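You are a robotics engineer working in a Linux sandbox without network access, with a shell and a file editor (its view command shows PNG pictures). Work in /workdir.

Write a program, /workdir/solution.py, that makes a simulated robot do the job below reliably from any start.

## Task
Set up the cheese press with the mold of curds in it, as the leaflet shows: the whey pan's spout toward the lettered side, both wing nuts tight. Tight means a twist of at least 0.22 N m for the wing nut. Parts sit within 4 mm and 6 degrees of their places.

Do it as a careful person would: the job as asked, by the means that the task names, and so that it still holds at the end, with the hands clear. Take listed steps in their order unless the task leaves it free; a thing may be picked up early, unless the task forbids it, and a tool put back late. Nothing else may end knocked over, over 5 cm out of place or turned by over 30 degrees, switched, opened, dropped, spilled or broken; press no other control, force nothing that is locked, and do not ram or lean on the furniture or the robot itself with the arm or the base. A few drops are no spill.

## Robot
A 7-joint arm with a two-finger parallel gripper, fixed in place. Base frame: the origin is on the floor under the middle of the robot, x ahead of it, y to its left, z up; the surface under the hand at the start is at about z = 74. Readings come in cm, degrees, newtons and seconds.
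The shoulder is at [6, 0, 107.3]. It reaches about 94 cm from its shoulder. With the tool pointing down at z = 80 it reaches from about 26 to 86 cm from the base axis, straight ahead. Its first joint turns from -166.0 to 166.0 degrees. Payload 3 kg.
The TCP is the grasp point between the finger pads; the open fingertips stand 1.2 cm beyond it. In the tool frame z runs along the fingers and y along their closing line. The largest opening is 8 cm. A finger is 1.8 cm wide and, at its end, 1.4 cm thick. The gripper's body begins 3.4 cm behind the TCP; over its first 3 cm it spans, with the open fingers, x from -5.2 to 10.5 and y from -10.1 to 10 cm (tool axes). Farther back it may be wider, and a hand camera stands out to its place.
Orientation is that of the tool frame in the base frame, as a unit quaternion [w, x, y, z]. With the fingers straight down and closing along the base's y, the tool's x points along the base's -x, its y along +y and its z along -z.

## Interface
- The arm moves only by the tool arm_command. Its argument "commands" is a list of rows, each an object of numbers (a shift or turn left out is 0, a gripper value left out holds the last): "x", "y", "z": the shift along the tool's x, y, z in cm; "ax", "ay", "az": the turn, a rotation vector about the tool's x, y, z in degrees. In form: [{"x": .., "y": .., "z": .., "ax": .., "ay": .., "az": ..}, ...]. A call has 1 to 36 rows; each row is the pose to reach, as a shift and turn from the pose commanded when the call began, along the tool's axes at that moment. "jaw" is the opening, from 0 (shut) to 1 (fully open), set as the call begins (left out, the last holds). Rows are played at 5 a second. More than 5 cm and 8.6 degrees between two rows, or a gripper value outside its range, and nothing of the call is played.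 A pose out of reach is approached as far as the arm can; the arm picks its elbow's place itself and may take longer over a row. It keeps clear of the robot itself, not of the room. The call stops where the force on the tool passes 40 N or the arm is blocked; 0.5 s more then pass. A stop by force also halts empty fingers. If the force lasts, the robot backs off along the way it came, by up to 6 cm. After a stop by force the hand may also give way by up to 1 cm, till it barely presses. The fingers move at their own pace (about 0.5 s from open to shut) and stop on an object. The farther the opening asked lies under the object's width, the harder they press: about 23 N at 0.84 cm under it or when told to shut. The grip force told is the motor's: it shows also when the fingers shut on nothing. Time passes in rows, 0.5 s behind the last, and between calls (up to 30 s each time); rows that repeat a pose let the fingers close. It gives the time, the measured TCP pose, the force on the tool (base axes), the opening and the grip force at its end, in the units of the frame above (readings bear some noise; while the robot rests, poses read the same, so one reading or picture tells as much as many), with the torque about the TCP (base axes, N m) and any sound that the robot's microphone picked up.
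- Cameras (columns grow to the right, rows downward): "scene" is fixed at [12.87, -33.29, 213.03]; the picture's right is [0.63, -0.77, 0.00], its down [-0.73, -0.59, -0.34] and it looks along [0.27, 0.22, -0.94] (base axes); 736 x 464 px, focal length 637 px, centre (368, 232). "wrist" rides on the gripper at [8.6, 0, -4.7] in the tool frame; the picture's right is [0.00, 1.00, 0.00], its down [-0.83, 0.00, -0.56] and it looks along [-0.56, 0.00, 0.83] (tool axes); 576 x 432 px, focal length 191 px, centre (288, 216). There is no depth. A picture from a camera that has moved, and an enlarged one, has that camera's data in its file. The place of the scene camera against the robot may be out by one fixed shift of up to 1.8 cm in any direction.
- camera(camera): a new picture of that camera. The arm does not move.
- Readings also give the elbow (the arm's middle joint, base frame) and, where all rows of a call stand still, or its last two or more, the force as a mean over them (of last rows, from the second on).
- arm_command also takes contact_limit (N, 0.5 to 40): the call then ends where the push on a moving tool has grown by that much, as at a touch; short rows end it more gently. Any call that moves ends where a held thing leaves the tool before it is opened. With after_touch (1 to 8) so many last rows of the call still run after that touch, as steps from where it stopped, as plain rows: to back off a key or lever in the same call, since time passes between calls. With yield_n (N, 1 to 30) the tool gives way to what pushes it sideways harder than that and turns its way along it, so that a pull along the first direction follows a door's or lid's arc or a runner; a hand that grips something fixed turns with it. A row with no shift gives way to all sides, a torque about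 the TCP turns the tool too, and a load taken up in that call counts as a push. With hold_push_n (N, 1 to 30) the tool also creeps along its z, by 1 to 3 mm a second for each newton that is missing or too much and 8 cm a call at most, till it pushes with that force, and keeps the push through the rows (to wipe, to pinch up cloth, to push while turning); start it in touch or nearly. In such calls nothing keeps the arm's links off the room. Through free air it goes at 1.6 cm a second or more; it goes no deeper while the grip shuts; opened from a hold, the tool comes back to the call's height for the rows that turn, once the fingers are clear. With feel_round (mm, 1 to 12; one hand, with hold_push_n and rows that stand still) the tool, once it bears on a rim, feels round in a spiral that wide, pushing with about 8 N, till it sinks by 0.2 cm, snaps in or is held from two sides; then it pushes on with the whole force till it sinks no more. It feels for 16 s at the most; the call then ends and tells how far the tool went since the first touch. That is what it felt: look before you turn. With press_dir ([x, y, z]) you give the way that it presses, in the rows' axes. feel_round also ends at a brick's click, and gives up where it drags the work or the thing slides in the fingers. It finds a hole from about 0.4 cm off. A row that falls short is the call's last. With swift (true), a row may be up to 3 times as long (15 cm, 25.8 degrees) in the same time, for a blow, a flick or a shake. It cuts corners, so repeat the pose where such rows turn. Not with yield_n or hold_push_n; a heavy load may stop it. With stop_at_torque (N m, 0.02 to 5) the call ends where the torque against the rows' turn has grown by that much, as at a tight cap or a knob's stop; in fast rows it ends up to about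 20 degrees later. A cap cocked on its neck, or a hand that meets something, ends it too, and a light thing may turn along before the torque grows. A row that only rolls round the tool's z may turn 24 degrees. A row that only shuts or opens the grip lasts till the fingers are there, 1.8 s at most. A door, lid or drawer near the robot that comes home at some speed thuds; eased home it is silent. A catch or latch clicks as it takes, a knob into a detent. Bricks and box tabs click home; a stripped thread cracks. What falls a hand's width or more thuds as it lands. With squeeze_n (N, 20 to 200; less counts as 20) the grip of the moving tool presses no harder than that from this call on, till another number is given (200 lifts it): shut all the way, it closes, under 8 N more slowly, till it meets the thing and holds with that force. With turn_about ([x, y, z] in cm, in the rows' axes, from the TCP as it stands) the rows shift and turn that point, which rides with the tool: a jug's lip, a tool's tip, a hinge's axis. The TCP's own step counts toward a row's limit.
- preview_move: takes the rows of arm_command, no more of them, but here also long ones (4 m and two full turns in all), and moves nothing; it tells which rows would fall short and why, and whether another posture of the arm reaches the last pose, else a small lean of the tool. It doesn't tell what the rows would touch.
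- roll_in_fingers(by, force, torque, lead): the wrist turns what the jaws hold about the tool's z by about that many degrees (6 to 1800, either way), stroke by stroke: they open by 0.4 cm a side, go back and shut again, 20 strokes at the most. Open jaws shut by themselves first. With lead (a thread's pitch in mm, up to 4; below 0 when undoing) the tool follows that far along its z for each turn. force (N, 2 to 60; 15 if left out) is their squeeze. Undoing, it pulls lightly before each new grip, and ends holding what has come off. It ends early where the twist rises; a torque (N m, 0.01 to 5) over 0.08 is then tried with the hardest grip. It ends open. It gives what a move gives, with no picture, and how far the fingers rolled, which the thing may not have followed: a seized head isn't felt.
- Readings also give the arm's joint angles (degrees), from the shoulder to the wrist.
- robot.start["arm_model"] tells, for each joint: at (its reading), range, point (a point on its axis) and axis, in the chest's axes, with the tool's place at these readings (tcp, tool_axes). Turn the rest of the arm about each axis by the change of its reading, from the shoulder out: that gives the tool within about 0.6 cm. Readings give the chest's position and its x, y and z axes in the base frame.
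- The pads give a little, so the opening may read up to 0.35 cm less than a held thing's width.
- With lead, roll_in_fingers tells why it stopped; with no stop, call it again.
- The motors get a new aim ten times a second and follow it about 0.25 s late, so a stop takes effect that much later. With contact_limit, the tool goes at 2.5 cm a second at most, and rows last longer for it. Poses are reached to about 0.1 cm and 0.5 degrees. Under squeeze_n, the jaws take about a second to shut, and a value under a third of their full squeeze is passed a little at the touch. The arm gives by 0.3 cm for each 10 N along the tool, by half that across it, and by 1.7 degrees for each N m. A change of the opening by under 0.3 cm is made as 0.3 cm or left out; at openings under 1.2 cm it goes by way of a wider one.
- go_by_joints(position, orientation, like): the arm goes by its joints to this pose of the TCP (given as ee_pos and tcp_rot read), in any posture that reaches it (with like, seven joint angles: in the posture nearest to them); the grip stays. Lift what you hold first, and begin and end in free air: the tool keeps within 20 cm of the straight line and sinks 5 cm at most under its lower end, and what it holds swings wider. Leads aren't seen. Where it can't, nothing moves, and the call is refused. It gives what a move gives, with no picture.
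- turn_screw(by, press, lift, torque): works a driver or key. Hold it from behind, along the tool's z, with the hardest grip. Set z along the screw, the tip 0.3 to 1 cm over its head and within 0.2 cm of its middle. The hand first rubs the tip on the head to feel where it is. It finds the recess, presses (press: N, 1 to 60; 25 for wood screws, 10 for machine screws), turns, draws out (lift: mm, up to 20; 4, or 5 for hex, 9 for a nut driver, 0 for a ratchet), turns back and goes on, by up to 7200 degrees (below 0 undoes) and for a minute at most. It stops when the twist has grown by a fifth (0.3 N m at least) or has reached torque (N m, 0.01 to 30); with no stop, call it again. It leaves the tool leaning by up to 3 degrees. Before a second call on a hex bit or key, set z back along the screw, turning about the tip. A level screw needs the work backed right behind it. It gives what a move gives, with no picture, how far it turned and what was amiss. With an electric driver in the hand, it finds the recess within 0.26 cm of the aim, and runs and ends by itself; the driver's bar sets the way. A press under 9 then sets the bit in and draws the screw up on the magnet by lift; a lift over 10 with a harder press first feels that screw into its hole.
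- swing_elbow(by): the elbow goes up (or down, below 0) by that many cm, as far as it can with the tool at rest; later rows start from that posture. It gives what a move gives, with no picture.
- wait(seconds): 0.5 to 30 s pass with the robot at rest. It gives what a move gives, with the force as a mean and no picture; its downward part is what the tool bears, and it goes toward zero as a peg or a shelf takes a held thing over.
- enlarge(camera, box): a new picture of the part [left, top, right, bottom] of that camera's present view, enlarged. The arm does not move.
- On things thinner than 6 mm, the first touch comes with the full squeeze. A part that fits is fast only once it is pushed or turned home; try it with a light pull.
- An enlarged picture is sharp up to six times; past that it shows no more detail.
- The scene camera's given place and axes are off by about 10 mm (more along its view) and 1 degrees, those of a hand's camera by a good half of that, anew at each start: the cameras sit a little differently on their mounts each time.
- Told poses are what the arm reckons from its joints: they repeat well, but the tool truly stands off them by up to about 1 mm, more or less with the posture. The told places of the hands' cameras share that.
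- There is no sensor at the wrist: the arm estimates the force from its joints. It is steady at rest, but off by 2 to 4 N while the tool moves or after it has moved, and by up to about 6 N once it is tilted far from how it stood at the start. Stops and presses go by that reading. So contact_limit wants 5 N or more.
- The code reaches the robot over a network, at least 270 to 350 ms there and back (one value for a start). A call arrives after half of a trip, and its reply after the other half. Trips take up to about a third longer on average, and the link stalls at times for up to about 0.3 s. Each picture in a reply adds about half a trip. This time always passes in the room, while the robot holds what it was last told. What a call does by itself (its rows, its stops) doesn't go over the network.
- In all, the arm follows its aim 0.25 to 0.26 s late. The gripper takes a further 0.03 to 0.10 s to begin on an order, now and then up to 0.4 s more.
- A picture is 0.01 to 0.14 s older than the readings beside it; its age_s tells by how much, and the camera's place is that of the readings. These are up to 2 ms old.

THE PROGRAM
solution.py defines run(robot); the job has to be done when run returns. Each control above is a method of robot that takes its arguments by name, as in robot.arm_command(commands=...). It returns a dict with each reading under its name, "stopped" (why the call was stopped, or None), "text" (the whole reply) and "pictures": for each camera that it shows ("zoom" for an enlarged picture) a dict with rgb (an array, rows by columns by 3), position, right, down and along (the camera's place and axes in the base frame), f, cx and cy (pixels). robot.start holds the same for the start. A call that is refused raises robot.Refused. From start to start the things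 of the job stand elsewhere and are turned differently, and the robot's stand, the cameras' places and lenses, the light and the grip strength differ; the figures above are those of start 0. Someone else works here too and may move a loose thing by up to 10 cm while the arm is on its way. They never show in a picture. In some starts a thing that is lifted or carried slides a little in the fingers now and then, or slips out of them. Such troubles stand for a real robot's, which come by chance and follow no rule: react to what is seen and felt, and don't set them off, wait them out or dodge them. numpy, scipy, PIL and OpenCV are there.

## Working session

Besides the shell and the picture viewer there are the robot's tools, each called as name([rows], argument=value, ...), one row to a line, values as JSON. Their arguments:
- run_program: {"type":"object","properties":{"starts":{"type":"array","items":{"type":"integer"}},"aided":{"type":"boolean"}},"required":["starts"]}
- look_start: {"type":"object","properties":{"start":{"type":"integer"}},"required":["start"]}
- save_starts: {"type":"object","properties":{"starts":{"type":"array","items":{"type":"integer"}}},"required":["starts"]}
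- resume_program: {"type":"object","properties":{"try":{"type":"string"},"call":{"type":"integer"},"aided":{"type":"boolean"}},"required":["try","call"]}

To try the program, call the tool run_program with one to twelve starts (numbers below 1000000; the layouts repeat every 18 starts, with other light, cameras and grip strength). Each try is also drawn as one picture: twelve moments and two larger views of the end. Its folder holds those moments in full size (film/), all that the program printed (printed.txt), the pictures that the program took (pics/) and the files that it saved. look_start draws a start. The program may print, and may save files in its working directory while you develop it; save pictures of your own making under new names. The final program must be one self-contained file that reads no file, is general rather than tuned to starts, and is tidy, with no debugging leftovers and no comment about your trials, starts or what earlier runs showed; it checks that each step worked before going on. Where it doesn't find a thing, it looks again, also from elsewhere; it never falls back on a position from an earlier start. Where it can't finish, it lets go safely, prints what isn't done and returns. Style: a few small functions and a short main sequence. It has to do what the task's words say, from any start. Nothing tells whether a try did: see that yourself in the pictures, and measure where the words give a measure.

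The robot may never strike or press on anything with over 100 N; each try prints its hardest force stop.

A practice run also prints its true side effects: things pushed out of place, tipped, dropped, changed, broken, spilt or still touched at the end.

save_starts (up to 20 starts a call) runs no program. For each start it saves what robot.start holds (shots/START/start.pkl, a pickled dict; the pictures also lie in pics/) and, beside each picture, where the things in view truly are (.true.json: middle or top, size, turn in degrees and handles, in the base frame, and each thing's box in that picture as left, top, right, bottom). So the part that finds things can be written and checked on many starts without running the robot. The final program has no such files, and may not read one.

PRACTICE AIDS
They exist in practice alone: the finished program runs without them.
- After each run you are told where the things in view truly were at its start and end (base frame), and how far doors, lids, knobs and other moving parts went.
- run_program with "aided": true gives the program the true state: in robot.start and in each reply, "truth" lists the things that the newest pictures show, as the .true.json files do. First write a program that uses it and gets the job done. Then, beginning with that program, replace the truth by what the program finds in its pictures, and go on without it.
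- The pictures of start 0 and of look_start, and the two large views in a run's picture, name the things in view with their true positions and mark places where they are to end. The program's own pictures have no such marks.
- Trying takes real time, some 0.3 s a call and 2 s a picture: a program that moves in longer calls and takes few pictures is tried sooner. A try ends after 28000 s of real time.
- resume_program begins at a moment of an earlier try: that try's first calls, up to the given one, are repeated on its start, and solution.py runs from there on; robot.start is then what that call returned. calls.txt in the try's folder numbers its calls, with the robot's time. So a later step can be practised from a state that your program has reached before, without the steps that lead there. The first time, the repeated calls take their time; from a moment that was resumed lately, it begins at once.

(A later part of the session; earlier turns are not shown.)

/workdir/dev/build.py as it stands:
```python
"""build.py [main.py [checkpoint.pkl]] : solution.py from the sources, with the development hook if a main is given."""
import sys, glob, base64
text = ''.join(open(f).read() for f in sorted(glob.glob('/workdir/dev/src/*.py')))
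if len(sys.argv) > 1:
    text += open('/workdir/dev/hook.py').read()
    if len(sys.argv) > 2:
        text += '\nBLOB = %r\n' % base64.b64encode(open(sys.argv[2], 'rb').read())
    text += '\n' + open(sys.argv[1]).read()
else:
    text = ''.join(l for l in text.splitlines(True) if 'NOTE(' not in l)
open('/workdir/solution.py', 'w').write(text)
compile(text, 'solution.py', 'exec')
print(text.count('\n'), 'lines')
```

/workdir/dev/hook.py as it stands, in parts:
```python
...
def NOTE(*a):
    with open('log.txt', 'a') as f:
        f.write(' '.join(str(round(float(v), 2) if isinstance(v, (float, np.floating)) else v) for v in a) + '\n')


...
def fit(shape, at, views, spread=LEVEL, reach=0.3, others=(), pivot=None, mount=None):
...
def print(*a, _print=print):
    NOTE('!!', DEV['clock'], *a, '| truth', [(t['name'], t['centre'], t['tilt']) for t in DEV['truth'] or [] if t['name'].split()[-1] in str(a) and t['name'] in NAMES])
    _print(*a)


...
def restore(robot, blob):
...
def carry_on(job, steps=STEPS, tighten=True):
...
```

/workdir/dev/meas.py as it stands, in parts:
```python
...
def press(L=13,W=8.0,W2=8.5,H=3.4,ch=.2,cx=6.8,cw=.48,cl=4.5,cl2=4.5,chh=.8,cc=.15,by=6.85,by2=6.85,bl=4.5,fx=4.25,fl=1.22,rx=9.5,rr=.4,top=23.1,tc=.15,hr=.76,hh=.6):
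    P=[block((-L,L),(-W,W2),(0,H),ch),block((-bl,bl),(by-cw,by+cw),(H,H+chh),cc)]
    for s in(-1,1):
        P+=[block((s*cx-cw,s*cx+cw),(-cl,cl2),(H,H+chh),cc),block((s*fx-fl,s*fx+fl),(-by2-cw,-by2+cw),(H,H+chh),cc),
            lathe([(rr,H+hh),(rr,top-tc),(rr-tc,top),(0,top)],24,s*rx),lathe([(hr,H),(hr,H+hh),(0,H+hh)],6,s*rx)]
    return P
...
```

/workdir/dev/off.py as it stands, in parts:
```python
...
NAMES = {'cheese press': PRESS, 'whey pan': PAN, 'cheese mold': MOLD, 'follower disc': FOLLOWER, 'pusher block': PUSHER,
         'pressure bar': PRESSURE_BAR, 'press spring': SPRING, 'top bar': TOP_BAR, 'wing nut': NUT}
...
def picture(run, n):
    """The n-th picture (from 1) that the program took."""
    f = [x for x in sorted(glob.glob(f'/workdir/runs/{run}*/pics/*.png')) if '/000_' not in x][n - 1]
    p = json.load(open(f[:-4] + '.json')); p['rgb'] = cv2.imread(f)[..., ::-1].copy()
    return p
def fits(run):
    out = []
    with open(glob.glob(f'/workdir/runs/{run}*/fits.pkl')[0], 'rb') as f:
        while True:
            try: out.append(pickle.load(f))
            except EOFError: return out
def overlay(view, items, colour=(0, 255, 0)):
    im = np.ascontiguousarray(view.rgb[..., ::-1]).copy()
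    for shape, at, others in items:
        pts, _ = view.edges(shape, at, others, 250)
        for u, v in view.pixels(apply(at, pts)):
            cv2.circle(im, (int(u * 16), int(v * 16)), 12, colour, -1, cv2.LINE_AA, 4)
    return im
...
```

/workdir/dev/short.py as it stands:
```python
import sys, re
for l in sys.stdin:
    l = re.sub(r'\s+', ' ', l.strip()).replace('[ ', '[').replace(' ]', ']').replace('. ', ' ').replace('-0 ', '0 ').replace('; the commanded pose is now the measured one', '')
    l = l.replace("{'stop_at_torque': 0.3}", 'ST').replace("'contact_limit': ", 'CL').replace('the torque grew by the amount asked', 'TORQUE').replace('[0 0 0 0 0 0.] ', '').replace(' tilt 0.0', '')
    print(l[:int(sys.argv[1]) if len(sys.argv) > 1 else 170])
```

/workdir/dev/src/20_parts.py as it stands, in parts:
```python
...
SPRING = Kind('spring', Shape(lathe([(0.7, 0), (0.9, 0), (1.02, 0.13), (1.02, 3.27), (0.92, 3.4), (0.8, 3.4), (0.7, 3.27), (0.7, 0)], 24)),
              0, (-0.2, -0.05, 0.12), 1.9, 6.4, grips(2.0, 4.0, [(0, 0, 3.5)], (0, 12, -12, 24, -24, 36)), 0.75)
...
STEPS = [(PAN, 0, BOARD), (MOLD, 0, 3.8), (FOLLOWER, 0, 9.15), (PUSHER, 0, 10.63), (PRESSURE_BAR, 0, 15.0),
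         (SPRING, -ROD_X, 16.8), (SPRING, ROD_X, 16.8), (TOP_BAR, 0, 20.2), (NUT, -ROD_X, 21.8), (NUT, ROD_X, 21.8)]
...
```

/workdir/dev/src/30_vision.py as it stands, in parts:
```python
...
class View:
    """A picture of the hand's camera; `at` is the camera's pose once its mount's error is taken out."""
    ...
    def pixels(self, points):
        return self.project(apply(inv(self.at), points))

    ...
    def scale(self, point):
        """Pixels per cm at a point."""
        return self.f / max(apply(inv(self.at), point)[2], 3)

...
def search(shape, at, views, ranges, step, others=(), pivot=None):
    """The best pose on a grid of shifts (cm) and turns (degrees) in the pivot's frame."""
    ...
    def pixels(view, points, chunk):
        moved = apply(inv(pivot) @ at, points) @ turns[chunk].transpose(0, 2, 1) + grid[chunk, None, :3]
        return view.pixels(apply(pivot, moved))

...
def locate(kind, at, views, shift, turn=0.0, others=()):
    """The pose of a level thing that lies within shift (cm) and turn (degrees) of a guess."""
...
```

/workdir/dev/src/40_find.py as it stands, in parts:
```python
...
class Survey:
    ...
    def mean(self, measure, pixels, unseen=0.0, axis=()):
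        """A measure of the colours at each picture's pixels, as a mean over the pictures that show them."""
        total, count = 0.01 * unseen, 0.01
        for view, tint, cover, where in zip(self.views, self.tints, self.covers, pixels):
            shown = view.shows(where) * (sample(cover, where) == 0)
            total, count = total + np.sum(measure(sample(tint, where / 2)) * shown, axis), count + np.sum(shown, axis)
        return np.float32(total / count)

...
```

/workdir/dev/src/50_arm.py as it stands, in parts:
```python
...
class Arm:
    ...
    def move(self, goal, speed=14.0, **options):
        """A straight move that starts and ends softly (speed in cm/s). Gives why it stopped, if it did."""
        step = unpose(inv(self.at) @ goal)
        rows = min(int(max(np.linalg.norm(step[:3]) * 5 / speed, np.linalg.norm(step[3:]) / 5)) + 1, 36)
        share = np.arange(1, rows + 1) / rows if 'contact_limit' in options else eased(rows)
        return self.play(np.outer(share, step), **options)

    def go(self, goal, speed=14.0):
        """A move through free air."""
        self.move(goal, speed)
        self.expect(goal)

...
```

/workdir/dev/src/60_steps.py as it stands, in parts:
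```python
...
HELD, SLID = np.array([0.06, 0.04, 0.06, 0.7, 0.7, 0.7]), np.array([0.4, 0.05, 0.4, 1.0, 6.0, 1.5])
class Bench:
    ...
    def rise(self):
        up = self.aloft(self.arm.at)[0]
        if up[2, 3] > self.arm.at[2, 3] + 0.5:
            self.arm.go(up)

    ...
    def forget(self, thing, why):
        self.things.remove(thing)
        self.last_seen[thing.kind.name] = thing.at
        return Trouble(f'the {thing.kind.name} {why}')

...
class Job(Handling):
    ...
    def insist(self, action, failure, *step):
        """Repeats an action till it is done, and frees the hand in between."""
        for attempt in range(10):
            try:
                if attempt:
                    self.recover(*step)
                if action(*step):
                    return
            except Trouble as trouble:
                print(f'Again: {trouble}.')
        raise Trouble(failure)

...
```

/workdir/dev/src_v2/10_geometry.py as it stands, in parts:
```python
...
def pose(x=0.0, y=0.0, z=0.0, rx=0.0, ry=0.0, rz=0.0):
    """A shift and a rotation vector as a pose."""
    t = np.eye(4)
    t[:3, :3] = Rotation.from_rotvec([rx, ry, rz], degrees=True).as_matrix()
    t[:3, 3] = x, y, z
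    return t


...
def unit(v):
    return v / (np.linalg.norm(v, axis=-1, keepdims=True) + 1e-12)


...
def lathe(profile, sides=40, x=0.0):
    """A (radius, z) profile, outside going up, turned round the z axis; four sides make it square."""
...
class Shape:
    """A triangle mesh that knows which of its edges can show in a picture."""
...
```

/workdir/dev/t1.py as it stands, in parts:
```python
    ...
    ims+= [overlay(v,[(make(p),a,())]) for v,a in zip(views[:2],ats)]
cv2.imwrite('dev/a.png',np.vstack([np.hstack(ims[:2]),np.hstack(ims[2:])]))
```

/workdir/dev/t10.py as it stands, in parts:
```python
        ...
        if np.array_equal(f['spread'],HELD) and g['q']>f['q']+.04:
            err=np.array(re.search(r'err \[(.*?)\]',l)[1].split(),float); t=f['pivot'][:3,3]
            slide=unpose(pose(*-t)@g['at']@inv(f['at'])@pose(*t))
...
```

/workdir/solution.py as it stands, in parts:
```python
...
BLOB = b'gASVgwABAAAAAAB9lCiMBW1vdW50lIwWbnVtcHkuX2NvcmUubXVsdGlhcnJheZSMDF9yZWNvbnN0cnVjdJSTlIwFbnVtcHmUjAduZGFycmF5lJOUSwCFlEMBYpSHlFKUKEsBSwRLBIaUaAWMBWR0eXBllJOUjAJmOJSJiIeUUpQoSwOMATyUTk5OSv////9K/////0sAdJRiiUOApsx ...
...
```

```bash
cd /workdir; grep -v "^   #" runs/027_start38/log.txt | head -40 | python3 dev/short.py 190; awk '/> park/{f=1} f{print; n++} n>50{exit}' runs/027_start38/log.txt | grep "#" | python3 dev/short.py 150 | head -32
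```

```text
> seek wing nut
SURVEY 1
FIND wing nut NONE TRUE [([57.1, 36.1, 97.1], 0)] 0
SURVEY 2
FIND wing nut LYING2 [0.06 70.92] 139 err 0.2 TRUE [([57.1, 36.1, 97.1], 0), ([-0.1, 70.8, 75.2], 180)] 0
> reach wing nut g0 turn cost 6.2 sw 0
fit p16 wing nut q 0.89 at [0.08 70.93 74.] moved [-0.01 -0.02 0 0 0 -0.02] err [0.18 0.13 0.] 0.4 true tilt 180
fit p17 wing nut q 0.75 at [0.09 70.97 74.] moved [0.01 -0.04 0 0 0 -0.43] err [0.19 0.17 0.] -0.1 true tilt 180
fit p18 wing nut q 0.81 at [0.11 70.96 76.97] tilt 0.68 moved [0.02 -0.01 0.03 0.22 -0.64 -0.01] err [0.21 0.16 0.07] -0.1 true tilt 180
fit p18 wing nut q 0.81 at [0.12 70.95 76.97] tilt 1.04 moved [0.03 -0.02 0.02 0.26 -1 -0.06] err [0.22 0.15 0.07] -0.0 true tilt 180
> park
> recover
> reach wing nut g0 turn cost 6.5 sw 0
fit p19 wing nut q 0.75 at [14.85 68.03 74.] moved [-0.05 -0.06 0 0 0 -0.41] err [0.15 0.33 0.8] -0.4 true tilt 116
fit p20 wing nut q 0.75 at [14.8 68.07 74.] moved [-0.05 -0.04 0 0 0 -2.5] err [0.1 0.37 0.8] -0.9 true tilt 116
fit p21 wing nut q 0.8 at [14.81 68.05 76.99] tilt 2.07 moved [0.08 -0.01 -0.01 -0.11 -2.06 0.16] err [0.11 0.35 0.89] -1.0 true tilt 115
fit p21 wing nut q 0.84 at [14.81 68.07 76.99] tilt 5.63 moved [0.01 -0.01 -0.01 -0.15 -0.03 -0.16] err [0.11 0.37 0.89] -0.7 true tilt 115
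> park
> recover
> reach wing nut g0 seat cost 0.2 sw 0
fit p22 wing nut q 0.89 at [10.95 56.2 74.] moved [0.02 -0.05 0 0 0 0.32] err [0.15 0.1 0.] 0.2 true tilt 0
fit p23 wing nut q 0.89 at [10.95 56.2 74.] moved [0 0 0 0 0 0.18] err [0.15 0.1 0.] 0.4 true tilt 0
fit p24 wing nut q 0.9 at [10.96 56.2 76.99] tilt 0.15 moved [-0.01 -0.01 0.01 0.01 0.15 -0.07] err [0.16 0.1 -0.01] 0.4 true tilt 0
fit p24 wing nut q 0.91 at [10.96 56.21 76.98] tilt 0.3 moved [-0.03 -0.01 0.02 -0.07 0.29 -0.18] err [0.16 0.11 -0.02] 0.5 true tilt 0
fit p25 wing nut q 0.88 at [44.71 50.5 102.99] tilt 0.37 moved [0.02 0.01 0.01 0.12 0.04 -0.18] err [0.11 0.1 -0.01] -0.4 true tilt 1
fit p25 wing nut q 0.87 at [44.7 50.5 103.] tilt 0.3 moved [-0.12 0.01 0.01 0.08 3.47 -0.37] err [0.1 0.1 0.] -0.2 true tilt 1
fit p26 cheese press q 0.87 at [50.96 43.34 74.] moved [-0.02 -0.02 0 0 0 0.12] err [0.17 0.17 0.] 0.2 true tilt 0
> start_nut
fit p28 other q 0.97 at [44.7 50.47 97.13] moved [-0.01 0.01 0 0 0 0.]
fit p29 wing nut q 0.89 at [44.56 50.39 99.05] tilt 0.62 moved [0.03 0 -0.01 0.07 0 -0.09] err [0.06 0.09 0.05] -0.1 true tilt 1
fit p29 wing nut q 0.89 at [44.57 50.39 99.06] tilt 0.5 moved [0.04 0 -0.01 0 -0.13 -0.23] err [0.07 0.09 0.06] 0.1 true tilt 1
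seat wing nut -0.06
fit p30 wing nut q 0.9 at [44.69 50.5 96.44] moved [-0.03 0.1 -0.09 0 0 -2.61] err [0.09 0.1 0.04] 0.2 true tilt 0
== checkpoint start_nut10 call 81 clock 1146.1 real 130
> run_down
> turn_nut
fit p31 wing nut q 0.9 at [44.71 50.5 96.44] moved [0 0.01 0 0 0 -0.] err [0.11 0.1 0.04] 0.2 true tilt 0
twist 0.03 96.44
> turn_nut
fit p32 wing nut q 0.88 at [44.67 50.49 96.43] moved [-0.03 0.06 -0.01 0 0 0.89] err [0.07 0.09 0.03] 0.2 true tilt 0
#31 1007s arm 10 [-4.66 -0.02 -25.68 0 0 -0.] -> [0.13 70.91 104.62] F [0 -0.8 1.2] M [0.09 0 -0.12] w 4.69 17.3 [88 27 11 87 -14 60 54]
#32 1010s arm 14 [-6.56 -13.66 1.33 0.56 21.71 -41.28] -> [14.85 67.02 104.45] F [-0.7 -0.7 2.5] M [0.18 -0.05 -0.07] w 4.69 17.1 [72 34 16 72 -9 87 -
#33 1012s go_ 0 -> [14.67 66.93 104.51] F [0.5 -1.3 1.9] M [0.28 0.06 -0.29] w 4.69 17.2 [81 33 2 73 -3 86 -6]
#34 1023s arm 36 [-5.67 -0.08 25.89 0 0 -0.] {CL12} -> [14.7 66.92 78.] F [-0.3 -1.9 2.4] M [0.36 0.1 0.01] w 4.69 17.4 [81 51 2 82 -4 59 -5]
#35 1026s arm 7 [-0.54 -0.01 2.44 0 0 -0.] {CL7} -> [14.67 66.92 75.52] F [-0.6 -0.1 2.6] M [0.14 -0.14 0.] w 4.69 17.5 -5
#36 1027s arm 2 {'jaw': 0.85} -> [14.67 66.92 75.53] F [-0.6 0 2.8] M [0.13 -0.12 -0.01] w 6.79 0.0 -5
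#37 1029s arm 2 {'jaw': 0.85} -> [14.67 66.92 75.53] F [-0.7 0 2.8] M [0.14 -0.13 -0.01] w 6.79 0.0 -5
#38 1032s arm 11 [6.05 0.08 -27.62 0 0 -0.] -> [14.7 66.86 103.78] F [-0.4 -0.4 2.2] M [0.14 -0.08 -0.04] w 6.79 0.2 [81 33 3 74 -3 85 -6]
#39 1035s arm 10 [0.33 -0.01 0.04 0.15 -40.36 -0.11] -> [14.73 66.6 103.84] F [-1.7 -2.1 2.9] M [0.1 -0.03 -0.12] w 6.79 0.1 [75 13 7 117 6 23 -13]
#40 1036s arm 2 {'jaw': 0.85} -> [14.71 66.6 103.82] F [-1.8 -2.1 2.8] M [0.09 -0.01 -0.11] w 6.79 0.0 -13
#42 1046s arm 36 [9.72 -0.07 20.12 0.36 -0.11 0.34] {CL12} -> [14.77 67.39 81.44] F [-1 -0.7 1.8] M [0.09 -0.01 -0.04] w 6.79 0.1 [77 39 7 115 7 -2 -1
#44 1050s arm 7 [1.55 0.08 3.1 0.09 0.11 0.53] {CL12} -> [14.68 67.52 78.05] F [-0.6 -1.2 2.3] M [0.08 0.06 0.04] w 6.79 0.2 -15
#45 1051s arm 5 [1.17 0 2.21 0 0 0.] {CL8} -> [14.7 67.51 75.57] F [-0.6 -0.2 1.8] M [0.02 0.02 -0.09] w 6.79 0.0 -15
#46 1054s arm 2 {'jaw': 0.0, 'squeeze_n': 20} -> [14.67 67.5 75.53] F [-1.1 -0.9 1.9] M [0.11 0.01 -0.1] w 4.69 17.9 -15
#47 1055s arm 3 [-1.41 0 -2.65 0 0 0.] -> [14.68 67.47 78.45] F [-0.7 -0.8 0.9] M [0.11 -0.01 -0.14] w 4.69 17.6 -15
#49 1059s arm 10 [-12.3 -0.07 -23.13 0 0 0.] -> [14.74 67.52 104.7] F [-0.4 -1.7 1.] M [0.16 0 -0.12] w 4.69 17.5 [79 14 3 115 6 24 -11]
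#50 1067s arm 36 [8.97 3.3 -5.07 30 36.8 -138.99] -> [11.27 57.32 104.95] F [1.2 -1.5 0.6] M [0.2 0.4 0.25] w 4.69 17.7 [85 -2 4 134 -82 33 -69]
#51 1079s arm 36 [-21.01 -0.02 16.15 0 0 0.] {CL12} -> [11.24 57.34 78.43] F [0.7 -2.6 1.3] M [0.15 0.41 0.27] w 4.69 17.7 [90 32 0 125 -117 39 -26]
#52 1081s arm 7 [-1.98 0 1.52 0 0 0.] {CL7} -> [11.2 57.28 76.01] F [0.5 -1.3 3.] M [0.07 0.3 0.25] w 4.69 18.5 -23
#53 1083s arm 2 {'jaw': 0.85} -> [11.2 57.28 76.] F [0.1 -1.6 1.6] M [0.09 0.33 0.31] w 6.79 0.0 -23
#54 1084s arm 2 {'jaw': 0.85} -> [11.2 57.28 76.01] F [0.1 -1.6 1.6] M [0.1 0.31 0.32] w 6.79 0.1 -23
#55 1087s arm 10 [22.07 0.03 -16.96 0 0 -0.] -> [11.32 57.26 103.78] F [-0.4 -1.9 1.] M [0.21 0.42 0.02] w 6.79 0.1 [86 -1 3 134 -84 33 -67]
#56 1095s arm 36 [0.14 0 0.27 -57.85 -14.36 142.28] -> [11.48 57.56 103.72] F [-0.2 -1.2 3.1] M [0.16 0.08 0.] w 6.79 0.1 [81 4 5 120 -8 50 17]
#57 1098s arm 12 [-0.05 -0.03 0.02 -2 8.03 28.13] -> [11.55 57.58 103.71] F [-1.3 -0.6 2.4] M [0.04 -0.11 0.01] w 6.79 0.0 [80 7 5 115 -1 58 40]
#58 1100s arm 2 {'jaw': 0.85} -> [11.55 57.57 103.7] F [-1.3 -0.6 2.4] M [0.03 -0.13 0.03] w 6.79 0.1 40
#60 1110s arm 36 [1.54 -0.53 21.78 -0.05 0.03 -6.45] {CL12} -> [10.77 56.12 81.99] F [-1.5 -1.6 3.5] M [0.23 -0.04 0.] w 6.79 0.0 [81 26 4 124 -3 30 3
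#62 1113s arm 8 [0 -0.06 3.53 -0.04 -0.12 -0.17] {CL12} -> [10.83 56.07 78.45] F [-1.2 -1.2 2.3] M [0.26 -0.04 0.04] w 6.79 0.1 [81 31 4 123 -4 26 36]
#63 1115s arm 5 [0 0 2.5 0 0 0.] {CL8} -> [10.8 56.09 75.97] F [-1.7 -2.3 1.7] M [0.36 -0.06 -0.01] w 6.79 0.1 36
#64 1117s arm 2 {'jaw': 0.0, 'squeeze_n': 20} -> [10.8 56.06 75.95] F [-1.6 -2.4 1.7] M [0.39 -0.04 -0.03] w 4.69 17.3 36
#65 1118s arm 3 [0 0 -3 0 0 -0.] -> [10.83 56.04 78.95] F [0 -1.4 1.4] M [0.2 0.03 -0.07] w 4.69 17.3 36
#67 1122s arm 10 [0.05 0.1 -26.01 0 0 -0.] -> [10.82 56.05 104.95] F [-0.4 -1.7 2.1] M [0.23 -0.15 -0.18] w 4.69 17.1 [77 4 8 117 0 59 34]
#68 1126s arm 15 [-16.54 -29.96 -0.15 0.2 -0.15 19.01] -> [44.54 50.36 104.96] F [-0.7 -1 2.9] M [0.13 -0.07 0.05] w 4.69 17.7 [60 16 -8 101 2 64 18]
```

```bash
cd /workdir; sed -i 's/for attempt in range(10):/for attempt in range(16):/' dev/src/60_steps.py
cat > dev/main10.py <<'E'
def main(robot):
    job = restore(robot, BLOB)
    drops = dict(DROPS)
    inner = Job.carry
    def carry(self, plan):
        left = drops.get(self.held.kind.name)
        if not left:
            return inner(self, plan)
        tilt = left.pop(0)
        self.rise()
        self.arm.go(self.arm.at @ pose(ry=tilt))
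        goal = pose(*4 * unit(self.press.at[:2, 3] - self.arm.at[:2, 3])) @ self.arm.at
        self.arm.move(goal, 8, jaw=1.0)
        NOTE('!! DROP', self.held.kind.name, tilt)
        self.arm.robot.wait(seconds=3)
        thing, self.held = self.held, None
        thing.at = self.arm.at @ self.hold
        raise self.forget(thing, 'was dropped')
    Job.carry = carry
    carry_on(job, STEPS[FIRST:LAST], False)
E
cat > dev/main10a.py <<'E'
DROPS, FIRST, LAST = {'spring': [0, 20, 0, 10], 'top bar': [0, 25]}, 5, 8
E
cat dev/main10a.py dev/main10.py > dev/mainx.py; python3 dev/build.py dev/mainx.py runs/025_start48/cp_put5.pkl; grep checkpoint runs/025_start48/log.txt | head -7
```

```text
1597 lines
== checkpoint find_parts0 call 56 clock 76.9 real 280
== checkpoint put1 call 82 clock 142.3 real 341
== checkpoint put2 call 109 clock 203.1 real 401
== checkpoint put3 call 134 clock 260.9 real 456
== checkpoint put4 call 159 clock 318.3 real 507
== checkpoint put5 call 186 clock 378.5 real 562
== checkpoint put6 call 212 clock 433.3 real 615
```

resume_program(try="025_start48", call=186, aided=true)

```text
start 48: the program ran to its end; ended at 860 s after 307 calls; force stops 0; side effects: curd spring on the floor; picture: runs/028_start48/film.png
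truly, at the start (base frame, cm): cheese press middle [34.8, 45.7, 85.5], turned -133.0 degrees; whey pan middle [13.4, 57.4, 75.0], turned -167.0 degrees; cheese mold middle [47.5, 23.9, 78.1], turned -86.0 degrees; follower disc middle [57.8, 6.8, 75.6], turned -37.0 degrees; pusher block middle [2.3, 71.3, 76.2], turned 71.0 degrees; pressure bar middle [23.2, 72.9, 74.9], turned -46.0 degrees; press spring middle [55.1, 32.8, 75.7], turned 77.0 degrees; press spring middle [46.6, 41.0, 75.7], turned -156.0 degrees; top bar middle [48.0, 65.5, 74.8], turned 135.0 degrees; wing nut middle [36.6, 29.8, 75.2], turned -123.0 degrees; wing nut middle [53.3, 44.9, 75.2], turned 155.0 degrees; leaflet middle [78.3, 46.5, 87.3], turned -44.0 degrees
truly, at the end (base frame, cm): cheese press middle [34.8, 45.7, 85.5], turned -133.0 degrees; whey pan middle [33.4, 47.1, 78.4], turned -133.0 degrees; cheese mold middle [34.6, 45.9, 81.9], turned -54.0 degrees; follower disc middle [34.6, 45.9, 84.8], turned 11.0 degrees; pusher block middle [34.6, 46.0, 86.8], turned 28.0 degrees; pressure bar middle [34.6, 45.9, 89.9], turned -132.0 degrees; press spring middle [40.9, 52.7, 92.5], turned 177.0 degrees; top bar middle [65.9, 9.5, 74.8], turned 45.0 degrees; wing nut middle [36.6, 29.8, 75.2], turned -123.0 degrees; wing nut middle [53.3, 44.9, 75.2], turned 155.0 degrees
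Again: the spring was dropped.
Again: the spring was dropped.
Again: the spring was dropped.
Again: the spring was dropped.
Again: the spring cannot be reached.
Again: the spring cannot be reached.
Again: the spring cannot be reached.
Again: the spring cannot be reached.
Again: the spring cannot be reached.
Again: the spring cannot be reached.
Again: the spring cannot be reached.
Again: the spring cannot be reached.
Again: the spring cannot be reached.
Again: the spring cannot be reached.
Again: the spring cannot be reached.
Again: the spring cannot be reached.
Again: the spring cannot be reached.
Again: the spring cannot be reached.
Again: the spring cannot be reached.
Not done: the spring is not in its place.
```

```bash
cd /workdir; grep -v "^   #" runs/028_start48/log.txt | grep -v "cheese press q" | head -70 | python3 dev/short.py 170
```

```text
> reach spring g0 seat cost 0.0 sw 0
fit p2 press spring q 0.39 at [55.17 32.93 74.] moved [0.07 0.06 0 0 0 0.] err [0.07 0.13 0.] -0.0 true tilt 0
fit p3 press spring q 0.64 at [55.17 32.91 74.] moved [0 -0.02 0 0 0 0.] err [0.07 0.11 0.] -0.0 true tilt 0
fit p4 press spring q 0.88 at [55.19 32.94 76.98] tilt 0.17 moved [-0.05 0 0.02 0.07 0.16 -0.01] err [0.09 0.04 -0.02] -0.0 true tilt 0
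fit p4 press spring q 0.86 at [55.2 32.97 76.94] tilt 0.85 moved [0.48 0.01 -0.4 0.24 0.82 -0.22] err [0.1 0.07 -0.06] -0.0 true tilt 0
!! DROP spring 0
!! 417.2 Again: the spring was dropped | truth [('press spring', [54.7, 33.0, 75.7], 0), ('press spring', [46.6, 41.0, 75.7], 0)]
> recover
> seek spring
SURVEY 1
FIND spring [54.75 33.15] 0 err 0.16 TRUE [([54.7, 33.0, 75.7], 0), ([46.6, 41.0, 75.7], 0)] 0
> reach spring g0 seat cost 0.0 sw 0
fit p12 press spring q 0.35 at [54.76 33.05 74.] moved [0.01 0.03 0 0 0 0.] err [0.06 0.05 0.] -0.0 true tilt 0
fit p13 press spring q 0.66 at [54.77 33.05 74.] moved [0.01 0 0 0 0 0.] err [0.07 0.05 0.] -0.0 true tilt 0
fit p14 press spring q 0.88 at [54.75 33.05 76.96] tilt 0.17 moved [-0.01 0.02 0.04 0.12 0.12 0.] err [0.15 0.05 -0.04] 0.0 true tilt 0
fit p14 press spring q 0.86 at [54.75 33.06 76.93] tilt 1.14 moved [0.22 0.01 -0.24 -0.08 1.14 -0.03] err [0.15 0.06 -0.07] -0.0 true tilt 0
!! DROP spring 20
!! 457.7 Again: the spring was dropped | truth [('press spring', [47.5, 21.4, 75.7], 0), ('press spring', [46.6, 41.0, 75.7], 0)]
> recover
> seek spring
SURVEY 2
FIND spring [47.49 21.67] 0 err 0.27 TRUE [([47.5, 21.4, 75.7], 0), ([46.6, 41.0, 75.7], 0)] 0
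> reach spring g0 seat cost 0.0 sw 0
fit p22 press spring q 0.47 at [47.58 21.5 74.] moved [0.09 -0.04 0 0 0 0.] err [0.08 0.1 0.] -0.0 true tilt 0
fit p23 press spring q 0.69 at [47.58 21.52 74.] moved [-0.01 0.02 0 0 0 0.] err [0.08 0.12 0.] -0.0 true tilt 0
fit p24 press spring q 0.85 at [47.56 21.52 76.97] tilt 0.52 moved [-0.02 -0.01 0.03 -0.22 0.47 -0.04] err [0.06 0.12 -0.03] -0.0 true tilt 0
fit p24 press spring q 0.72 at [48.02 21.91 76.67] tilt 1.72 moved [0.27 0 -0.25 0.64 -1.6 -0.18] err [0.52 0.51 -0.33] -0.0 true tilt 0
!! DROP spring 0
!! 499.7 Again: the spring was dropped | truth [('press spring', [45.8, 24.6, 75.7], 0), ('press spring', [46.6, 41.0, 75.7], 0)]
> recover
> seek spring
SURVEY 3
FIND spring [45.85 24.81] 0 err 0.22 TRUE [([45.8, 24.6, 75.7], 0), ([46.6, 41.0, 75.7], 0)] 0
> reach spring g0 seat cost 0.0 sw 0
fit p32 press spring q 0.48 at [45.75 24.79 74.] moved [-0.01 0.1 0 0 0 0.] err [-0.05 0.19 0.] -0.0 true tilt 0
fit p33 press spring q 0.65 at [45.88 24.68 74.] moved [0.03 0 0 0 0 0.] err [0.08 0.08 0.] -0.0 true tilt 0
fit p34 press spring q 0.86 at [45.87 24.63 77.02] tilt 0.4 moved [0.03 -0.02 -0.02 0.25 0.32 0.] err [0.07 0.03 0.02] -0.0 true tilt 1
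fit p34 press spring q 0.77 at [46.17 25.04 76.78] tilt 1.42 moved [0.09 0.01 -0.07 -0.47 -1.34 -0.18] err [0.37 0.44 -0.22] -0.0 true tilt 1
!! DROP spring 10
!! 538.3 Again: the spring was dropped | truth [('press spring', [25.8, 7.9, 1.0], 90), ('press spring', [46.6, 41.0, 75.7], 0)]
> recover
> seek spring
SURVEY 4
FIND spring [98.61 11.17] 0 err 59.96 TRUE [([25.8, 7.9, 1.0], 90), ([46.6, 41.0, 75.7], 0)] 0
> reach spring g2 seat cost 0.5 sw 0
fit p42 press spring q 0.6 at [46.67 41.13 74.] moved [-0.03 0.02 0 0 0 0.] err [0.07 0.13 0.] -0.0 true tilt 0
fit p43 press spring q 0.82 at [46.69 41.13 74.] moved [0.02 0 0 0 0 0.] err [0.09 0.13 0.] -0.0 true tilt 0
fit p44 press spring q 0.84 at [46.72 41.1 77.01] tilt 0.31 moved [0.03 -0.01 -0.02 0.29 -0.11 -0.02] err [0.12 0 0.01] -0.0 true tilt 0
fit p44 press spring q 0.79 at [46.59 41.53 76.89] tilt 0.58 moved [0.07 -0.04 -0.1 -0.55 -0.03 0.19] err [-0.01 0.43 -0.11] -0.0 true tilt 0
fit p45 press spring q 0.83 at [41.13 52.87 102.97] tilt 0.4 moved [0.01 0 0.04 -0.09 -0.11 0.05] err [0.13 0.07 0.07] 0.0 true tilt 0
fit p45 press spring q 0.72 at [41.43 53.96 102.62] tilt 0.94 moved [-0.44 -0.03 0.12 0.33 4.22 -0.02] err [0.43 1.16 -0.28] 0.0 true tilt 0
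> put
fit p48 press spring q 0.86 at [41.1 52.99 98.73] tilt 0.71 moved [-0.01 -0.01 0.02 -0.22 -0.62 0.07] err [0.1 0.09 0.03] -0.0 true tilt 0
fit p48 press spring q 0.77 at [41.32 53.68 98.43] tilt 1.22 moved [0.24 0.02 -0.13 1.13 -0.29 -0.9] err [0.32 0.78 -0.27] -0.0 true tilt 0
seat spring -0.3
fit p50 press spring q 0.83 at [40.98 52.78 90.8] moved [-0.04 0.06 0 0 0 -0.] err [0.08 0.08 0.] -0.0 true tilt 0
== checkpoint put6 call 119 clock 594.5 real 172
!! 594.5 Again: the spring cannot be reached | truth [('press spring', [25.8, 7.9, 1.0], 90), ('press spring', [40.9, 52.7, 92.5], 0)]
> recover
> seek spring
SURVEY 5
FIND spring NONE TRUE [([25.8, 7.9, 1.0], 90), ([40.9, 52.7, 92.5], 0)] 0
SURVEY 6
FIND spring LYING0 [69.23 64.77] 48 err 30.79 TRUE [([25.8, 7.9, 1.0], 90), ([40.9, 52.7, 92.5], 0)] 0
> reach top bar g4 seat cost 7.5 sw 0
fit p65 top bar q 0.92 at [48.17 65.7 74.] moved [-0.05 -0.04 0 0 0 -0.2] err [0.17 0.2 0.] 0.0 true tilt 0
fit p66 top bar q 0.89 at [48.13 65.64 74.] moved [-0.01 -0.02 0 0 0 -0.05] err [0.13 0.14 0.] -0.0 true tilt 0
fit p67 top bar q 0.97 at [48.17 65.63 77.02] tilt 0.32 moved [0.05 -0.02 -0.02 0.14 0.28 0.1] err [0.07 0.13 0.02] -0.1 true tilt 0
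fit p67 top bar q 0.98 at [48.18 65.63 77.03] tilt 0.37 moved [0.05 -0.02 -0.03 0.26 -0.39 0.14] err [0.08 0.13 0.03] -0.1 true tilt 0
> park
```

View /workdir/runs/028_start48/film.png

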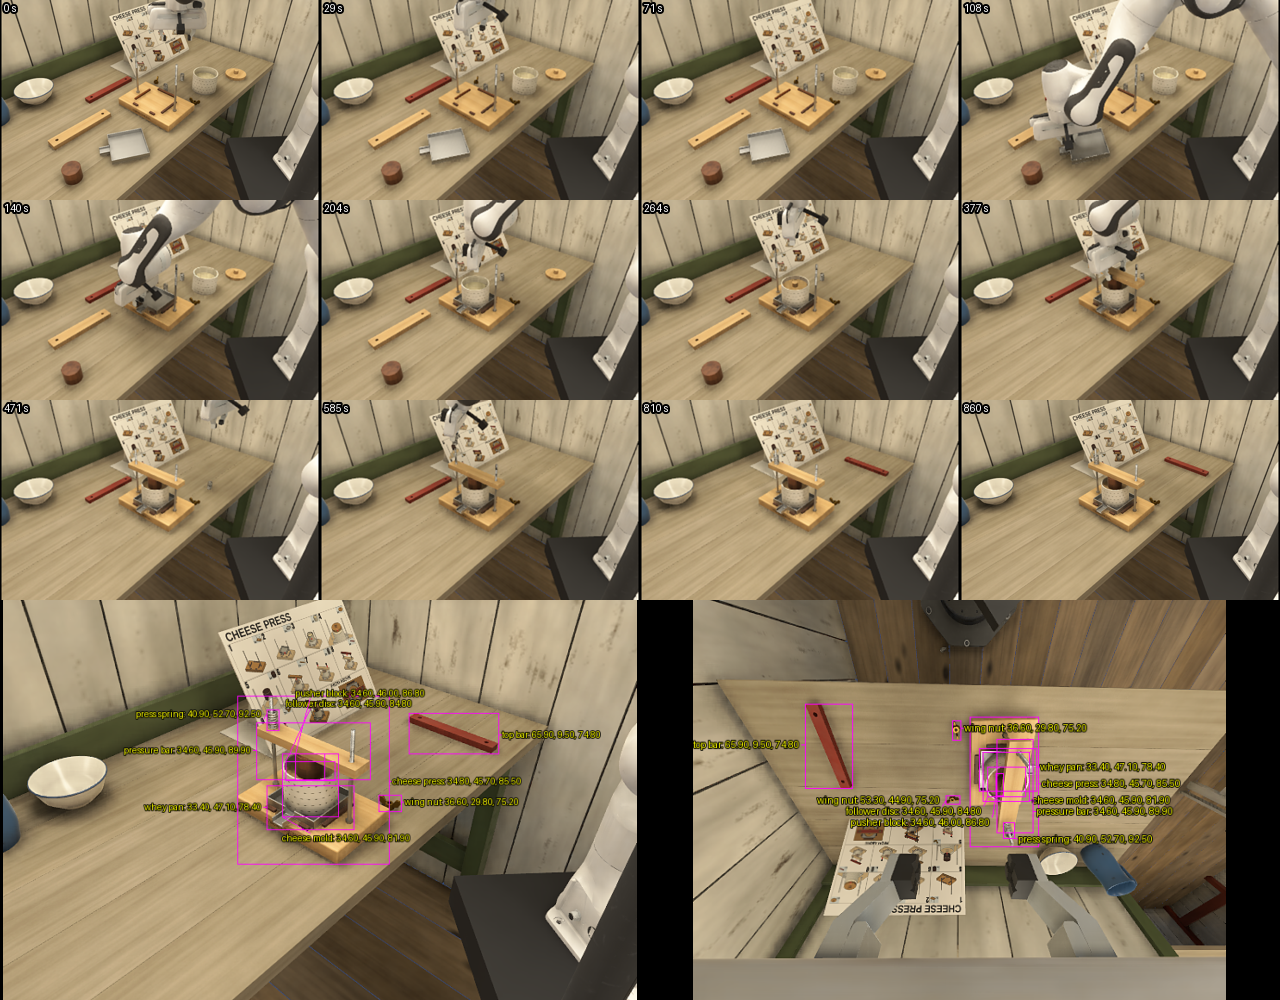

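```bash
cd /workdir; cat > dev/t12.py <<'E'
"""Qualities of the sights by kind."""
exec(open('/workdir/dev/off.py').read())
Q=collections.defaultdict(list)
for d in sorted(glob.glob('/workdir/runs/02[2-9]*')+glob.glob('/workdir/runs/03*')):
    run=d.split('/')[-1]
    try: F=fits(run)
    except Exception: continue
    for f in F:
        if f['name'] in NAMES and np.array_equal(f['spread'][:3],[1,1,0]) and f['spread'][5] in (0,5):
            Q[f['name'],f['at'][2,3]>75].append((round(f['q'],2),run[:3]+run[-2:],f['n']))
for k in sorted(Q): print(k,len(Q[k]),'median',sorted(Q[k])[len(Q[k])//2][0],sorted(Q[k])[:6])
E
python3 dev/t12.py
```

```text
('cheese mold', np.False_) 36 median 0.87 [(0.04, '02538', 47), (0.5, '02235', 46), (0.64, '02228', 46), (0.67, '02538', 56), (0.69, '02230', 46), (0.71, '02544', 47)]
('cheese mold', np.True_) 16 median 0.73 [(0.61, '02228', 52), (0.61, '02540', 54), (0.62, '02235', 52), (0.62, '02538', 63), (0.66, '02233', 52), (0.69, '02544', 54)]
('cheese press', np.False_) 8 median 0.07 [(0.04, '02230', 83), (0.06, '02230', 85), (0.06, '02231', 81), (0.06, '02231', 83), (0.07, '02232', 106), (0.16, '02233', 74)]
('follower disc', np.False_) 36 median 0.9 [(0.07, '02230', 54), (0.84, '02540', 56), (0.85, '02231', 61), (0.85, '02538', 65), (0.86, '02229', 73), (0.86, '02235', 54)]
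('follower disc', np.True_) 16 median 0.76 [(0.68, '02544', 63), (0.7, '02235', 60), (0.71, '02231', 67), (0.71, '02551', 63), (0.72, '02552', 63), (0.73, '02228', 60)]
('press spring', np.False_) 56 median 0.6 [(0.35, '02848', 12), (0.36, '02235', 85), (0.39, '02848', 2), (0.42, '02550', 109), (0.43, '02229', 96), (0.44, '02235', 77)]
('press spring', np.True_) 23 median 0.8 [(0.57, '02541', 119), (0.61, '02544', 100), (0.63, '02551', 91), (0.65, '02235', 92), (0.71, '02538', 100), (0.75, '02538', 109)]
('pressure bar', np.False_) 48 median 0.97 [(0.42, '02231', 114), (0.43, '02231', 115), (0.43, '02231', 116), (0.43, '02231', 117), (0.43, '02231', 119), (0.44, '02231', 118)]
('pressure bar', np.True_) 15 median 0.83 [(0.07, '02232', 108), (0.1, '02233', 77), (0.13, '02230', 87), (0.22, '02231', 85), (0.77, '02538', 91), (0.81, '02540', 82)]
('pusher block', np.False_) 32 median 0.87 [(0.8, '02544', 65), (0.83, '02550', 64), (0.85, '02229', 80), (0.85, '02230', 71), (0.85, '02231', 69), (0.85, '02235', 61)]
('pusher block', np.True_) 16 median 0.8 [(0.76, '02229', 87), (0.77, '02538', 81), (0.78, '02540', 72), (0.79, '02544', 72), (0.79, '02548', 72), (0.8, '02231', 75)]
('top bar', np.False_) 34 median 0.92 [(0.75, '02538', 113), (0.77, '02538', 110), (0.81, '02540', 101), (0.83, '02235', 93), (0.83, '02538', 116), (0.86, '02235', 94)]
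('top bar', np.True_) 11 median 0.93 [(0.83, '02540', 109), (0.84, '02550', 126), (0.86, '02228', 100), (0.92, '02551', 109), (0.93, '02229', 119), (0.93, '02538', 123)]
('whey pan', np.False_) 38 median 0.77 [(0.59, '02230', 38), (0.63, '02548', 38), (0.65, '02541', 46), (0.66, '02541', 47), (0.68, '02231', 37), (0.68, '02544', 38)]
('whey pan', np.True_) 16 median 0.69 [(0.55, '02550', 45), (0.57, '02230', 44), (0.59, '02548', 45), (0.65, '02232', 54), (0.66, '02229', 54), (0.67, '02228', 44)]
('wing nut', np.False_) 70 median 0.9 [(0.22, '02538', 162), (0.33, '02538', 366), (0.75, '02738', 17), (0.75, '02738', 19), (0.75, '02738', 20), (0.76, '02638', 17)]
```

```bash
cd /workdir; python3 - <<'E'
exec(open('dev/off.py').read())
ims=[]
for run,n in (('028_start48',12),('022_start35',85),('025_start50',109),('022_start29',96),('028_start48',13),('022_start35',86)):
    f=[f for f in fits(run) if f['n']==n and f['name']=='press spring'][0]
    v=View(picture(run,n),f['mount'],f['width'])
    c=v.pixels(f['at'][:3,3]+[0,0,1.7]).astype(int); s=int(v.scale(f['at'][:3,3])*3.2)
    a=overlay(v,[(SPRING.shape,f['at'],())]); b=v.rgb[...,::-1]
    cut=lambda im: cv2.resize(cv2.getRectSubPix(np.ascontiguousarray(im),(2*s,2*s),(float(c[0]),float(c[1]))),(300,300),interpolation=cv2.INTER_CUBIC)
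    ims.append(np.hstack([cut(b),cut(a)])); print(run,n,f['q'],v.scale(f['at'][:3,3]))
cv2.imwrite('dev/a.png',np.vstack([np.hstack(ims[i:i+2]) for i in range(0,len(ims),2)]))
E
```

```text
028_start48 12 0.34912756085395813 12.937630550889228
022_start35 85 0.3601706027984619 33.81815557270678
025_start50 109 0.4249846935272217 31.51854516371402
022_start29 96 0.43214893341064453 34.53741684053489
028_start48 13 0.6550291180610657 34.21576954064843
022_start35 86 0.6390607953071594 66.32505969312673
```

View /workdir/dev/a.png

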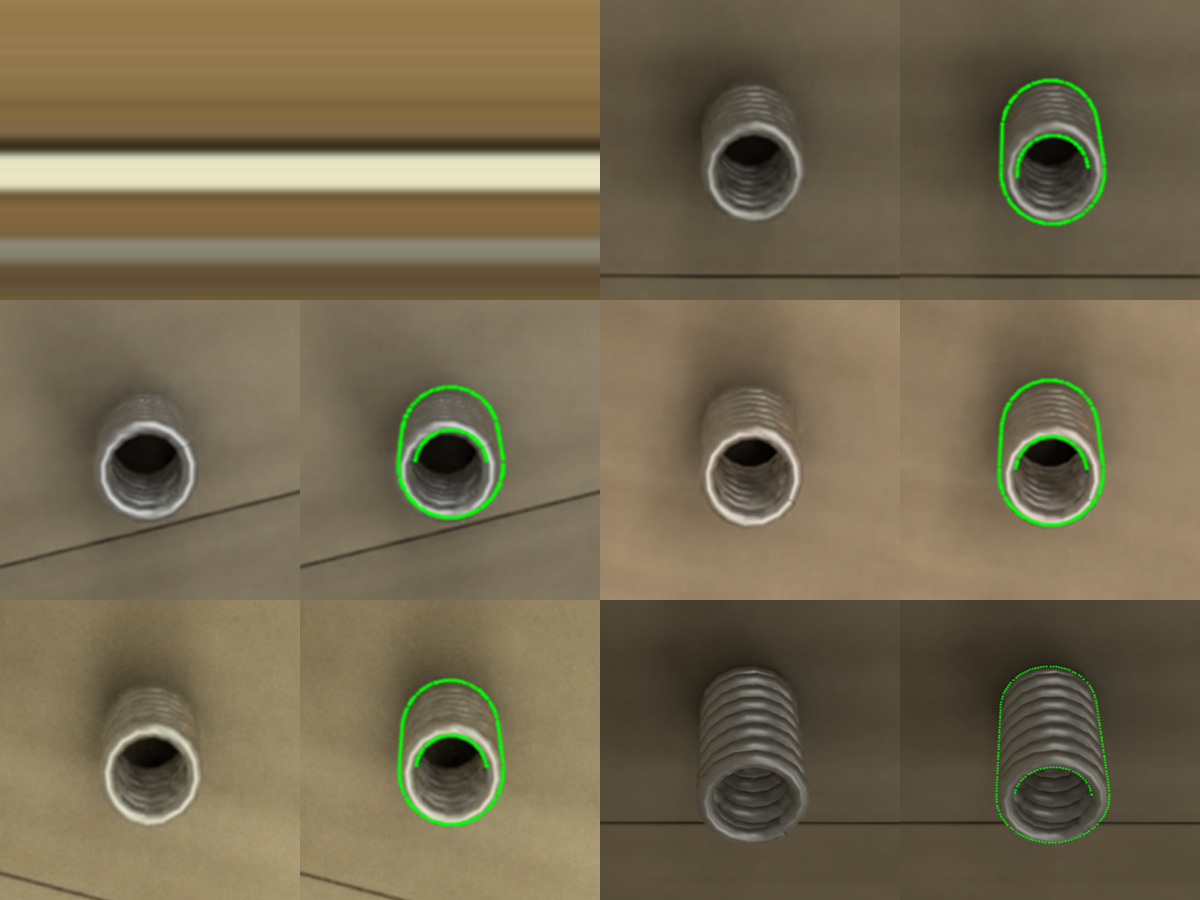

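```bash
cd /workdir; cat > dev/t13.py <<'E'
exec(open('/workdir/dev/off.py').read())
import re
cases=[]
for d in sorted(glob.glob('/workdir/runs/02[25]*')):
    run=d.split('/')[-1]
    try: F=fits(run)
    except Exception: continue
    L=[l for l in open(d+'/log.txt') if l.startswith(' fit')]
    for f,l in zip(F,L):
        if f['name']=='press spring' and l.split()[-1] in '01' and 'err' in l:
            kind='held' if np.array_equal(f['spread'],HELD) else None if f['spread'][2] else 'seat' if f['at'][2,3]>75 else 'table'
            if not kind or (run=='025_start50' and 94<f['n']<109): continue
            v=View(picture(run,f['n']),f['mount'],f['width'])
            if kind=='table': kind+='far' if v.tool[2,3]>95 else 'near'
            cases.append((kind,v,f['at'],np.array(re.search(r'err \[(.*?)\]',l)[1].split(),float)))
P={'old':[(0.7, 0), (0.9, 0), (1.02, 0.13), (1.02, 3.27), (0.92, 3.4), (0.8, 3.4), (0.7, 3.27), (0.7, 0)]}
for ri,ro,z in ((0.72,0.98,3.3),(0.74,0.97,3.33),(0.76,0.98,3.3),(0.72,1.0,3.25)):
    P[ri,ro,z]=[(ri,0.05),(0.9,0.05),(ro,0.15),(ro,z),(ri,z),(ri,0.05)]
for name,p in P.items():
    shape=Shape(lathe(p,24)); Q=collections.defaultdict(list)
    for kind,v,at,err in cases:
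        if kind=='held': a,q=fit(shape,at,[v],HELD,.3,(),v.tool)
        else: a,q=locate(replace(SPRING,shape=shape,clear=1),at@pose(.2,.1),[v],.5)
        Q[kind].append((q,np.linalg.norm((err+a[:3,3]-at[:3,3])[:2]),np.linalg.norm((a-at)[:2,3])))
    print(name,*[f"{k}: q {np.min(np.array(x)[:,0]):.2f}/{np.median(np.array(x)[:,0]):.2f} e {np.mean(np.array(x)[:,1]):.3f} d {np.max(np.array(x)[:,2]):.2f} |" for k,x in Q.items()])
E
python3 dev/t13.py
```

```text
old tablefar: q 0.00/0.51 e 0.188 d 0.50 | tablenear: q 0.00/0.66 e 0.176 d 0.50 | held: q 0.00/0.88 e 0.167 d 0.15 | seat: q 0.00/0.74 e 0.181 d 0.57 |
(0.72, 0.98, 3.3) tablefar: q 0.00/0.72 e 0.156 d 0.50 | tablenear: q 0.00/0.76 e 0.185 d 0.50 | held: q 0.00/0.74 e 0.198 d 0.22 | seat: q 0.00/0.68 e 0.204 d 0.54 |
(0.74, 0.97, 3.33) tablefar: q 0.00/0.75 e 0.158 d 0.50 | tablenear: q 0.00/0.74 e 0.196 d 0.50 | held: q 0.00/0.74 e 0.197 d 0.21 | seat: q 0.00/0.70 e 0.198 d 0.53 |
(0.76, 0.98, 3.3) tablefar: q 0.00/0.71 e 0.170 d 0.50 | tablenear: q 0.00/0.74 e 0.192 d 0.50 | held: q 0.00/0.71 e 0.194 d 0.23 | seat: q 0.00/0.69 e 0.198 d 0.54 |
(0.72, 1.0, 3.25) tablefar: q 0.00/0.67 e 0.155 d 0.50 | tablenear: q 0.00/0.74 e 0.176 d 0.50 | held: q 0.00/0.73 e 0.182 d 0.15 | seat: q 0.00/0.70 e 0.205 d 0.56 |
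```

```bash
cd /workdir; python3 - <<'E'
s=open('dev/t13.py').read()
s=s.replace("            cases.append(","            if abs(fit(SPRING.shape,f['at'],[v],HELD,.15)[1]-f['q'])>.25: print('skip',run,f['n']); continue\n            cases.append(")
s=s.replace("((0.72,0.98,3.3),(0.74,0.97,3.33),(0.76,0.98,3.3),(0.72,1.0,3.25))","((0.72,0.98,3.3),(0.72,1.0,3.25),(0.70,1.0,3.3),(0.70,1.01,3.27),(0.68,1.0,3.25))")
open('dev/t13.py','w').write(s)
E
python3 dev/t13.py | grep -v skip; python3 dev/t13.py | grep skip | awk '{print $2}' | uniq -c
```

```text
old tablefar: q 0.36/0.51 e 0.180 d 0.18 | tablenear: q 0.51/0.69 e 0.150 d 0.12 | held: q 0.59/0.89 e 0.168 d 0.11 | seat: q 0.56/0.74 e 0.151 d 0.13 |
(0.72, 0.98, 3.3) tablefar: q 0.58/0.74 e 0.147 d 0.17 | tablenear: q 0.65/0.76 e 0.161 d 0.12 | held: q 0.60/0.75 e 0.203 d 0.22 | seat: q 0.59/0.69 e 0.178 d 0.17 |
(0.72, 1.0, 3.25) tablefar: q 0.48/0.67 e 0.146 d 0.20 | tablenear: q 0.65/0.74 e 0.150 d 0.07 | held: q 0.51/0.74 e 0.184 d 0.15 | seat: q 0.55/0.71 e 0.178 d 0.20 |
(0.7, 1.0, 3.3) tablefar: q 0.44/0.58 e 0.144 d 0.19 | tablenear: q 0.62/0.75 e 0.155 d 0.09 | held: q 0.60/0.75 e 0.181 d 0.19 | seat: q 0.55/0.67 e 0.179 d 0.19 |
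(0.7, 1.01, 3.27) tablefar: q 0.45/0.57 e 0.145 d 0.21 | tablenear: q 0.62/0.75 e 0.154 d 0.15 | held: q 0.55/0.75 e 0.172 d 0.14 | seat: q 0.55/0.69 e 0.173 d 0.21 |
(0.68, 1.0, 3.25) tablefar: q 0.48/0.59 e 0.143 d 0.19 | tablenear: q 0.59/0.76 e 0.158 d 0.11 | held: q 0.51/0.73 e 0.177 d 0.15 | seat: q 0.60/0.70 e 0.165 d 0.10 |
     12 025_start48
      1 025_start52
```

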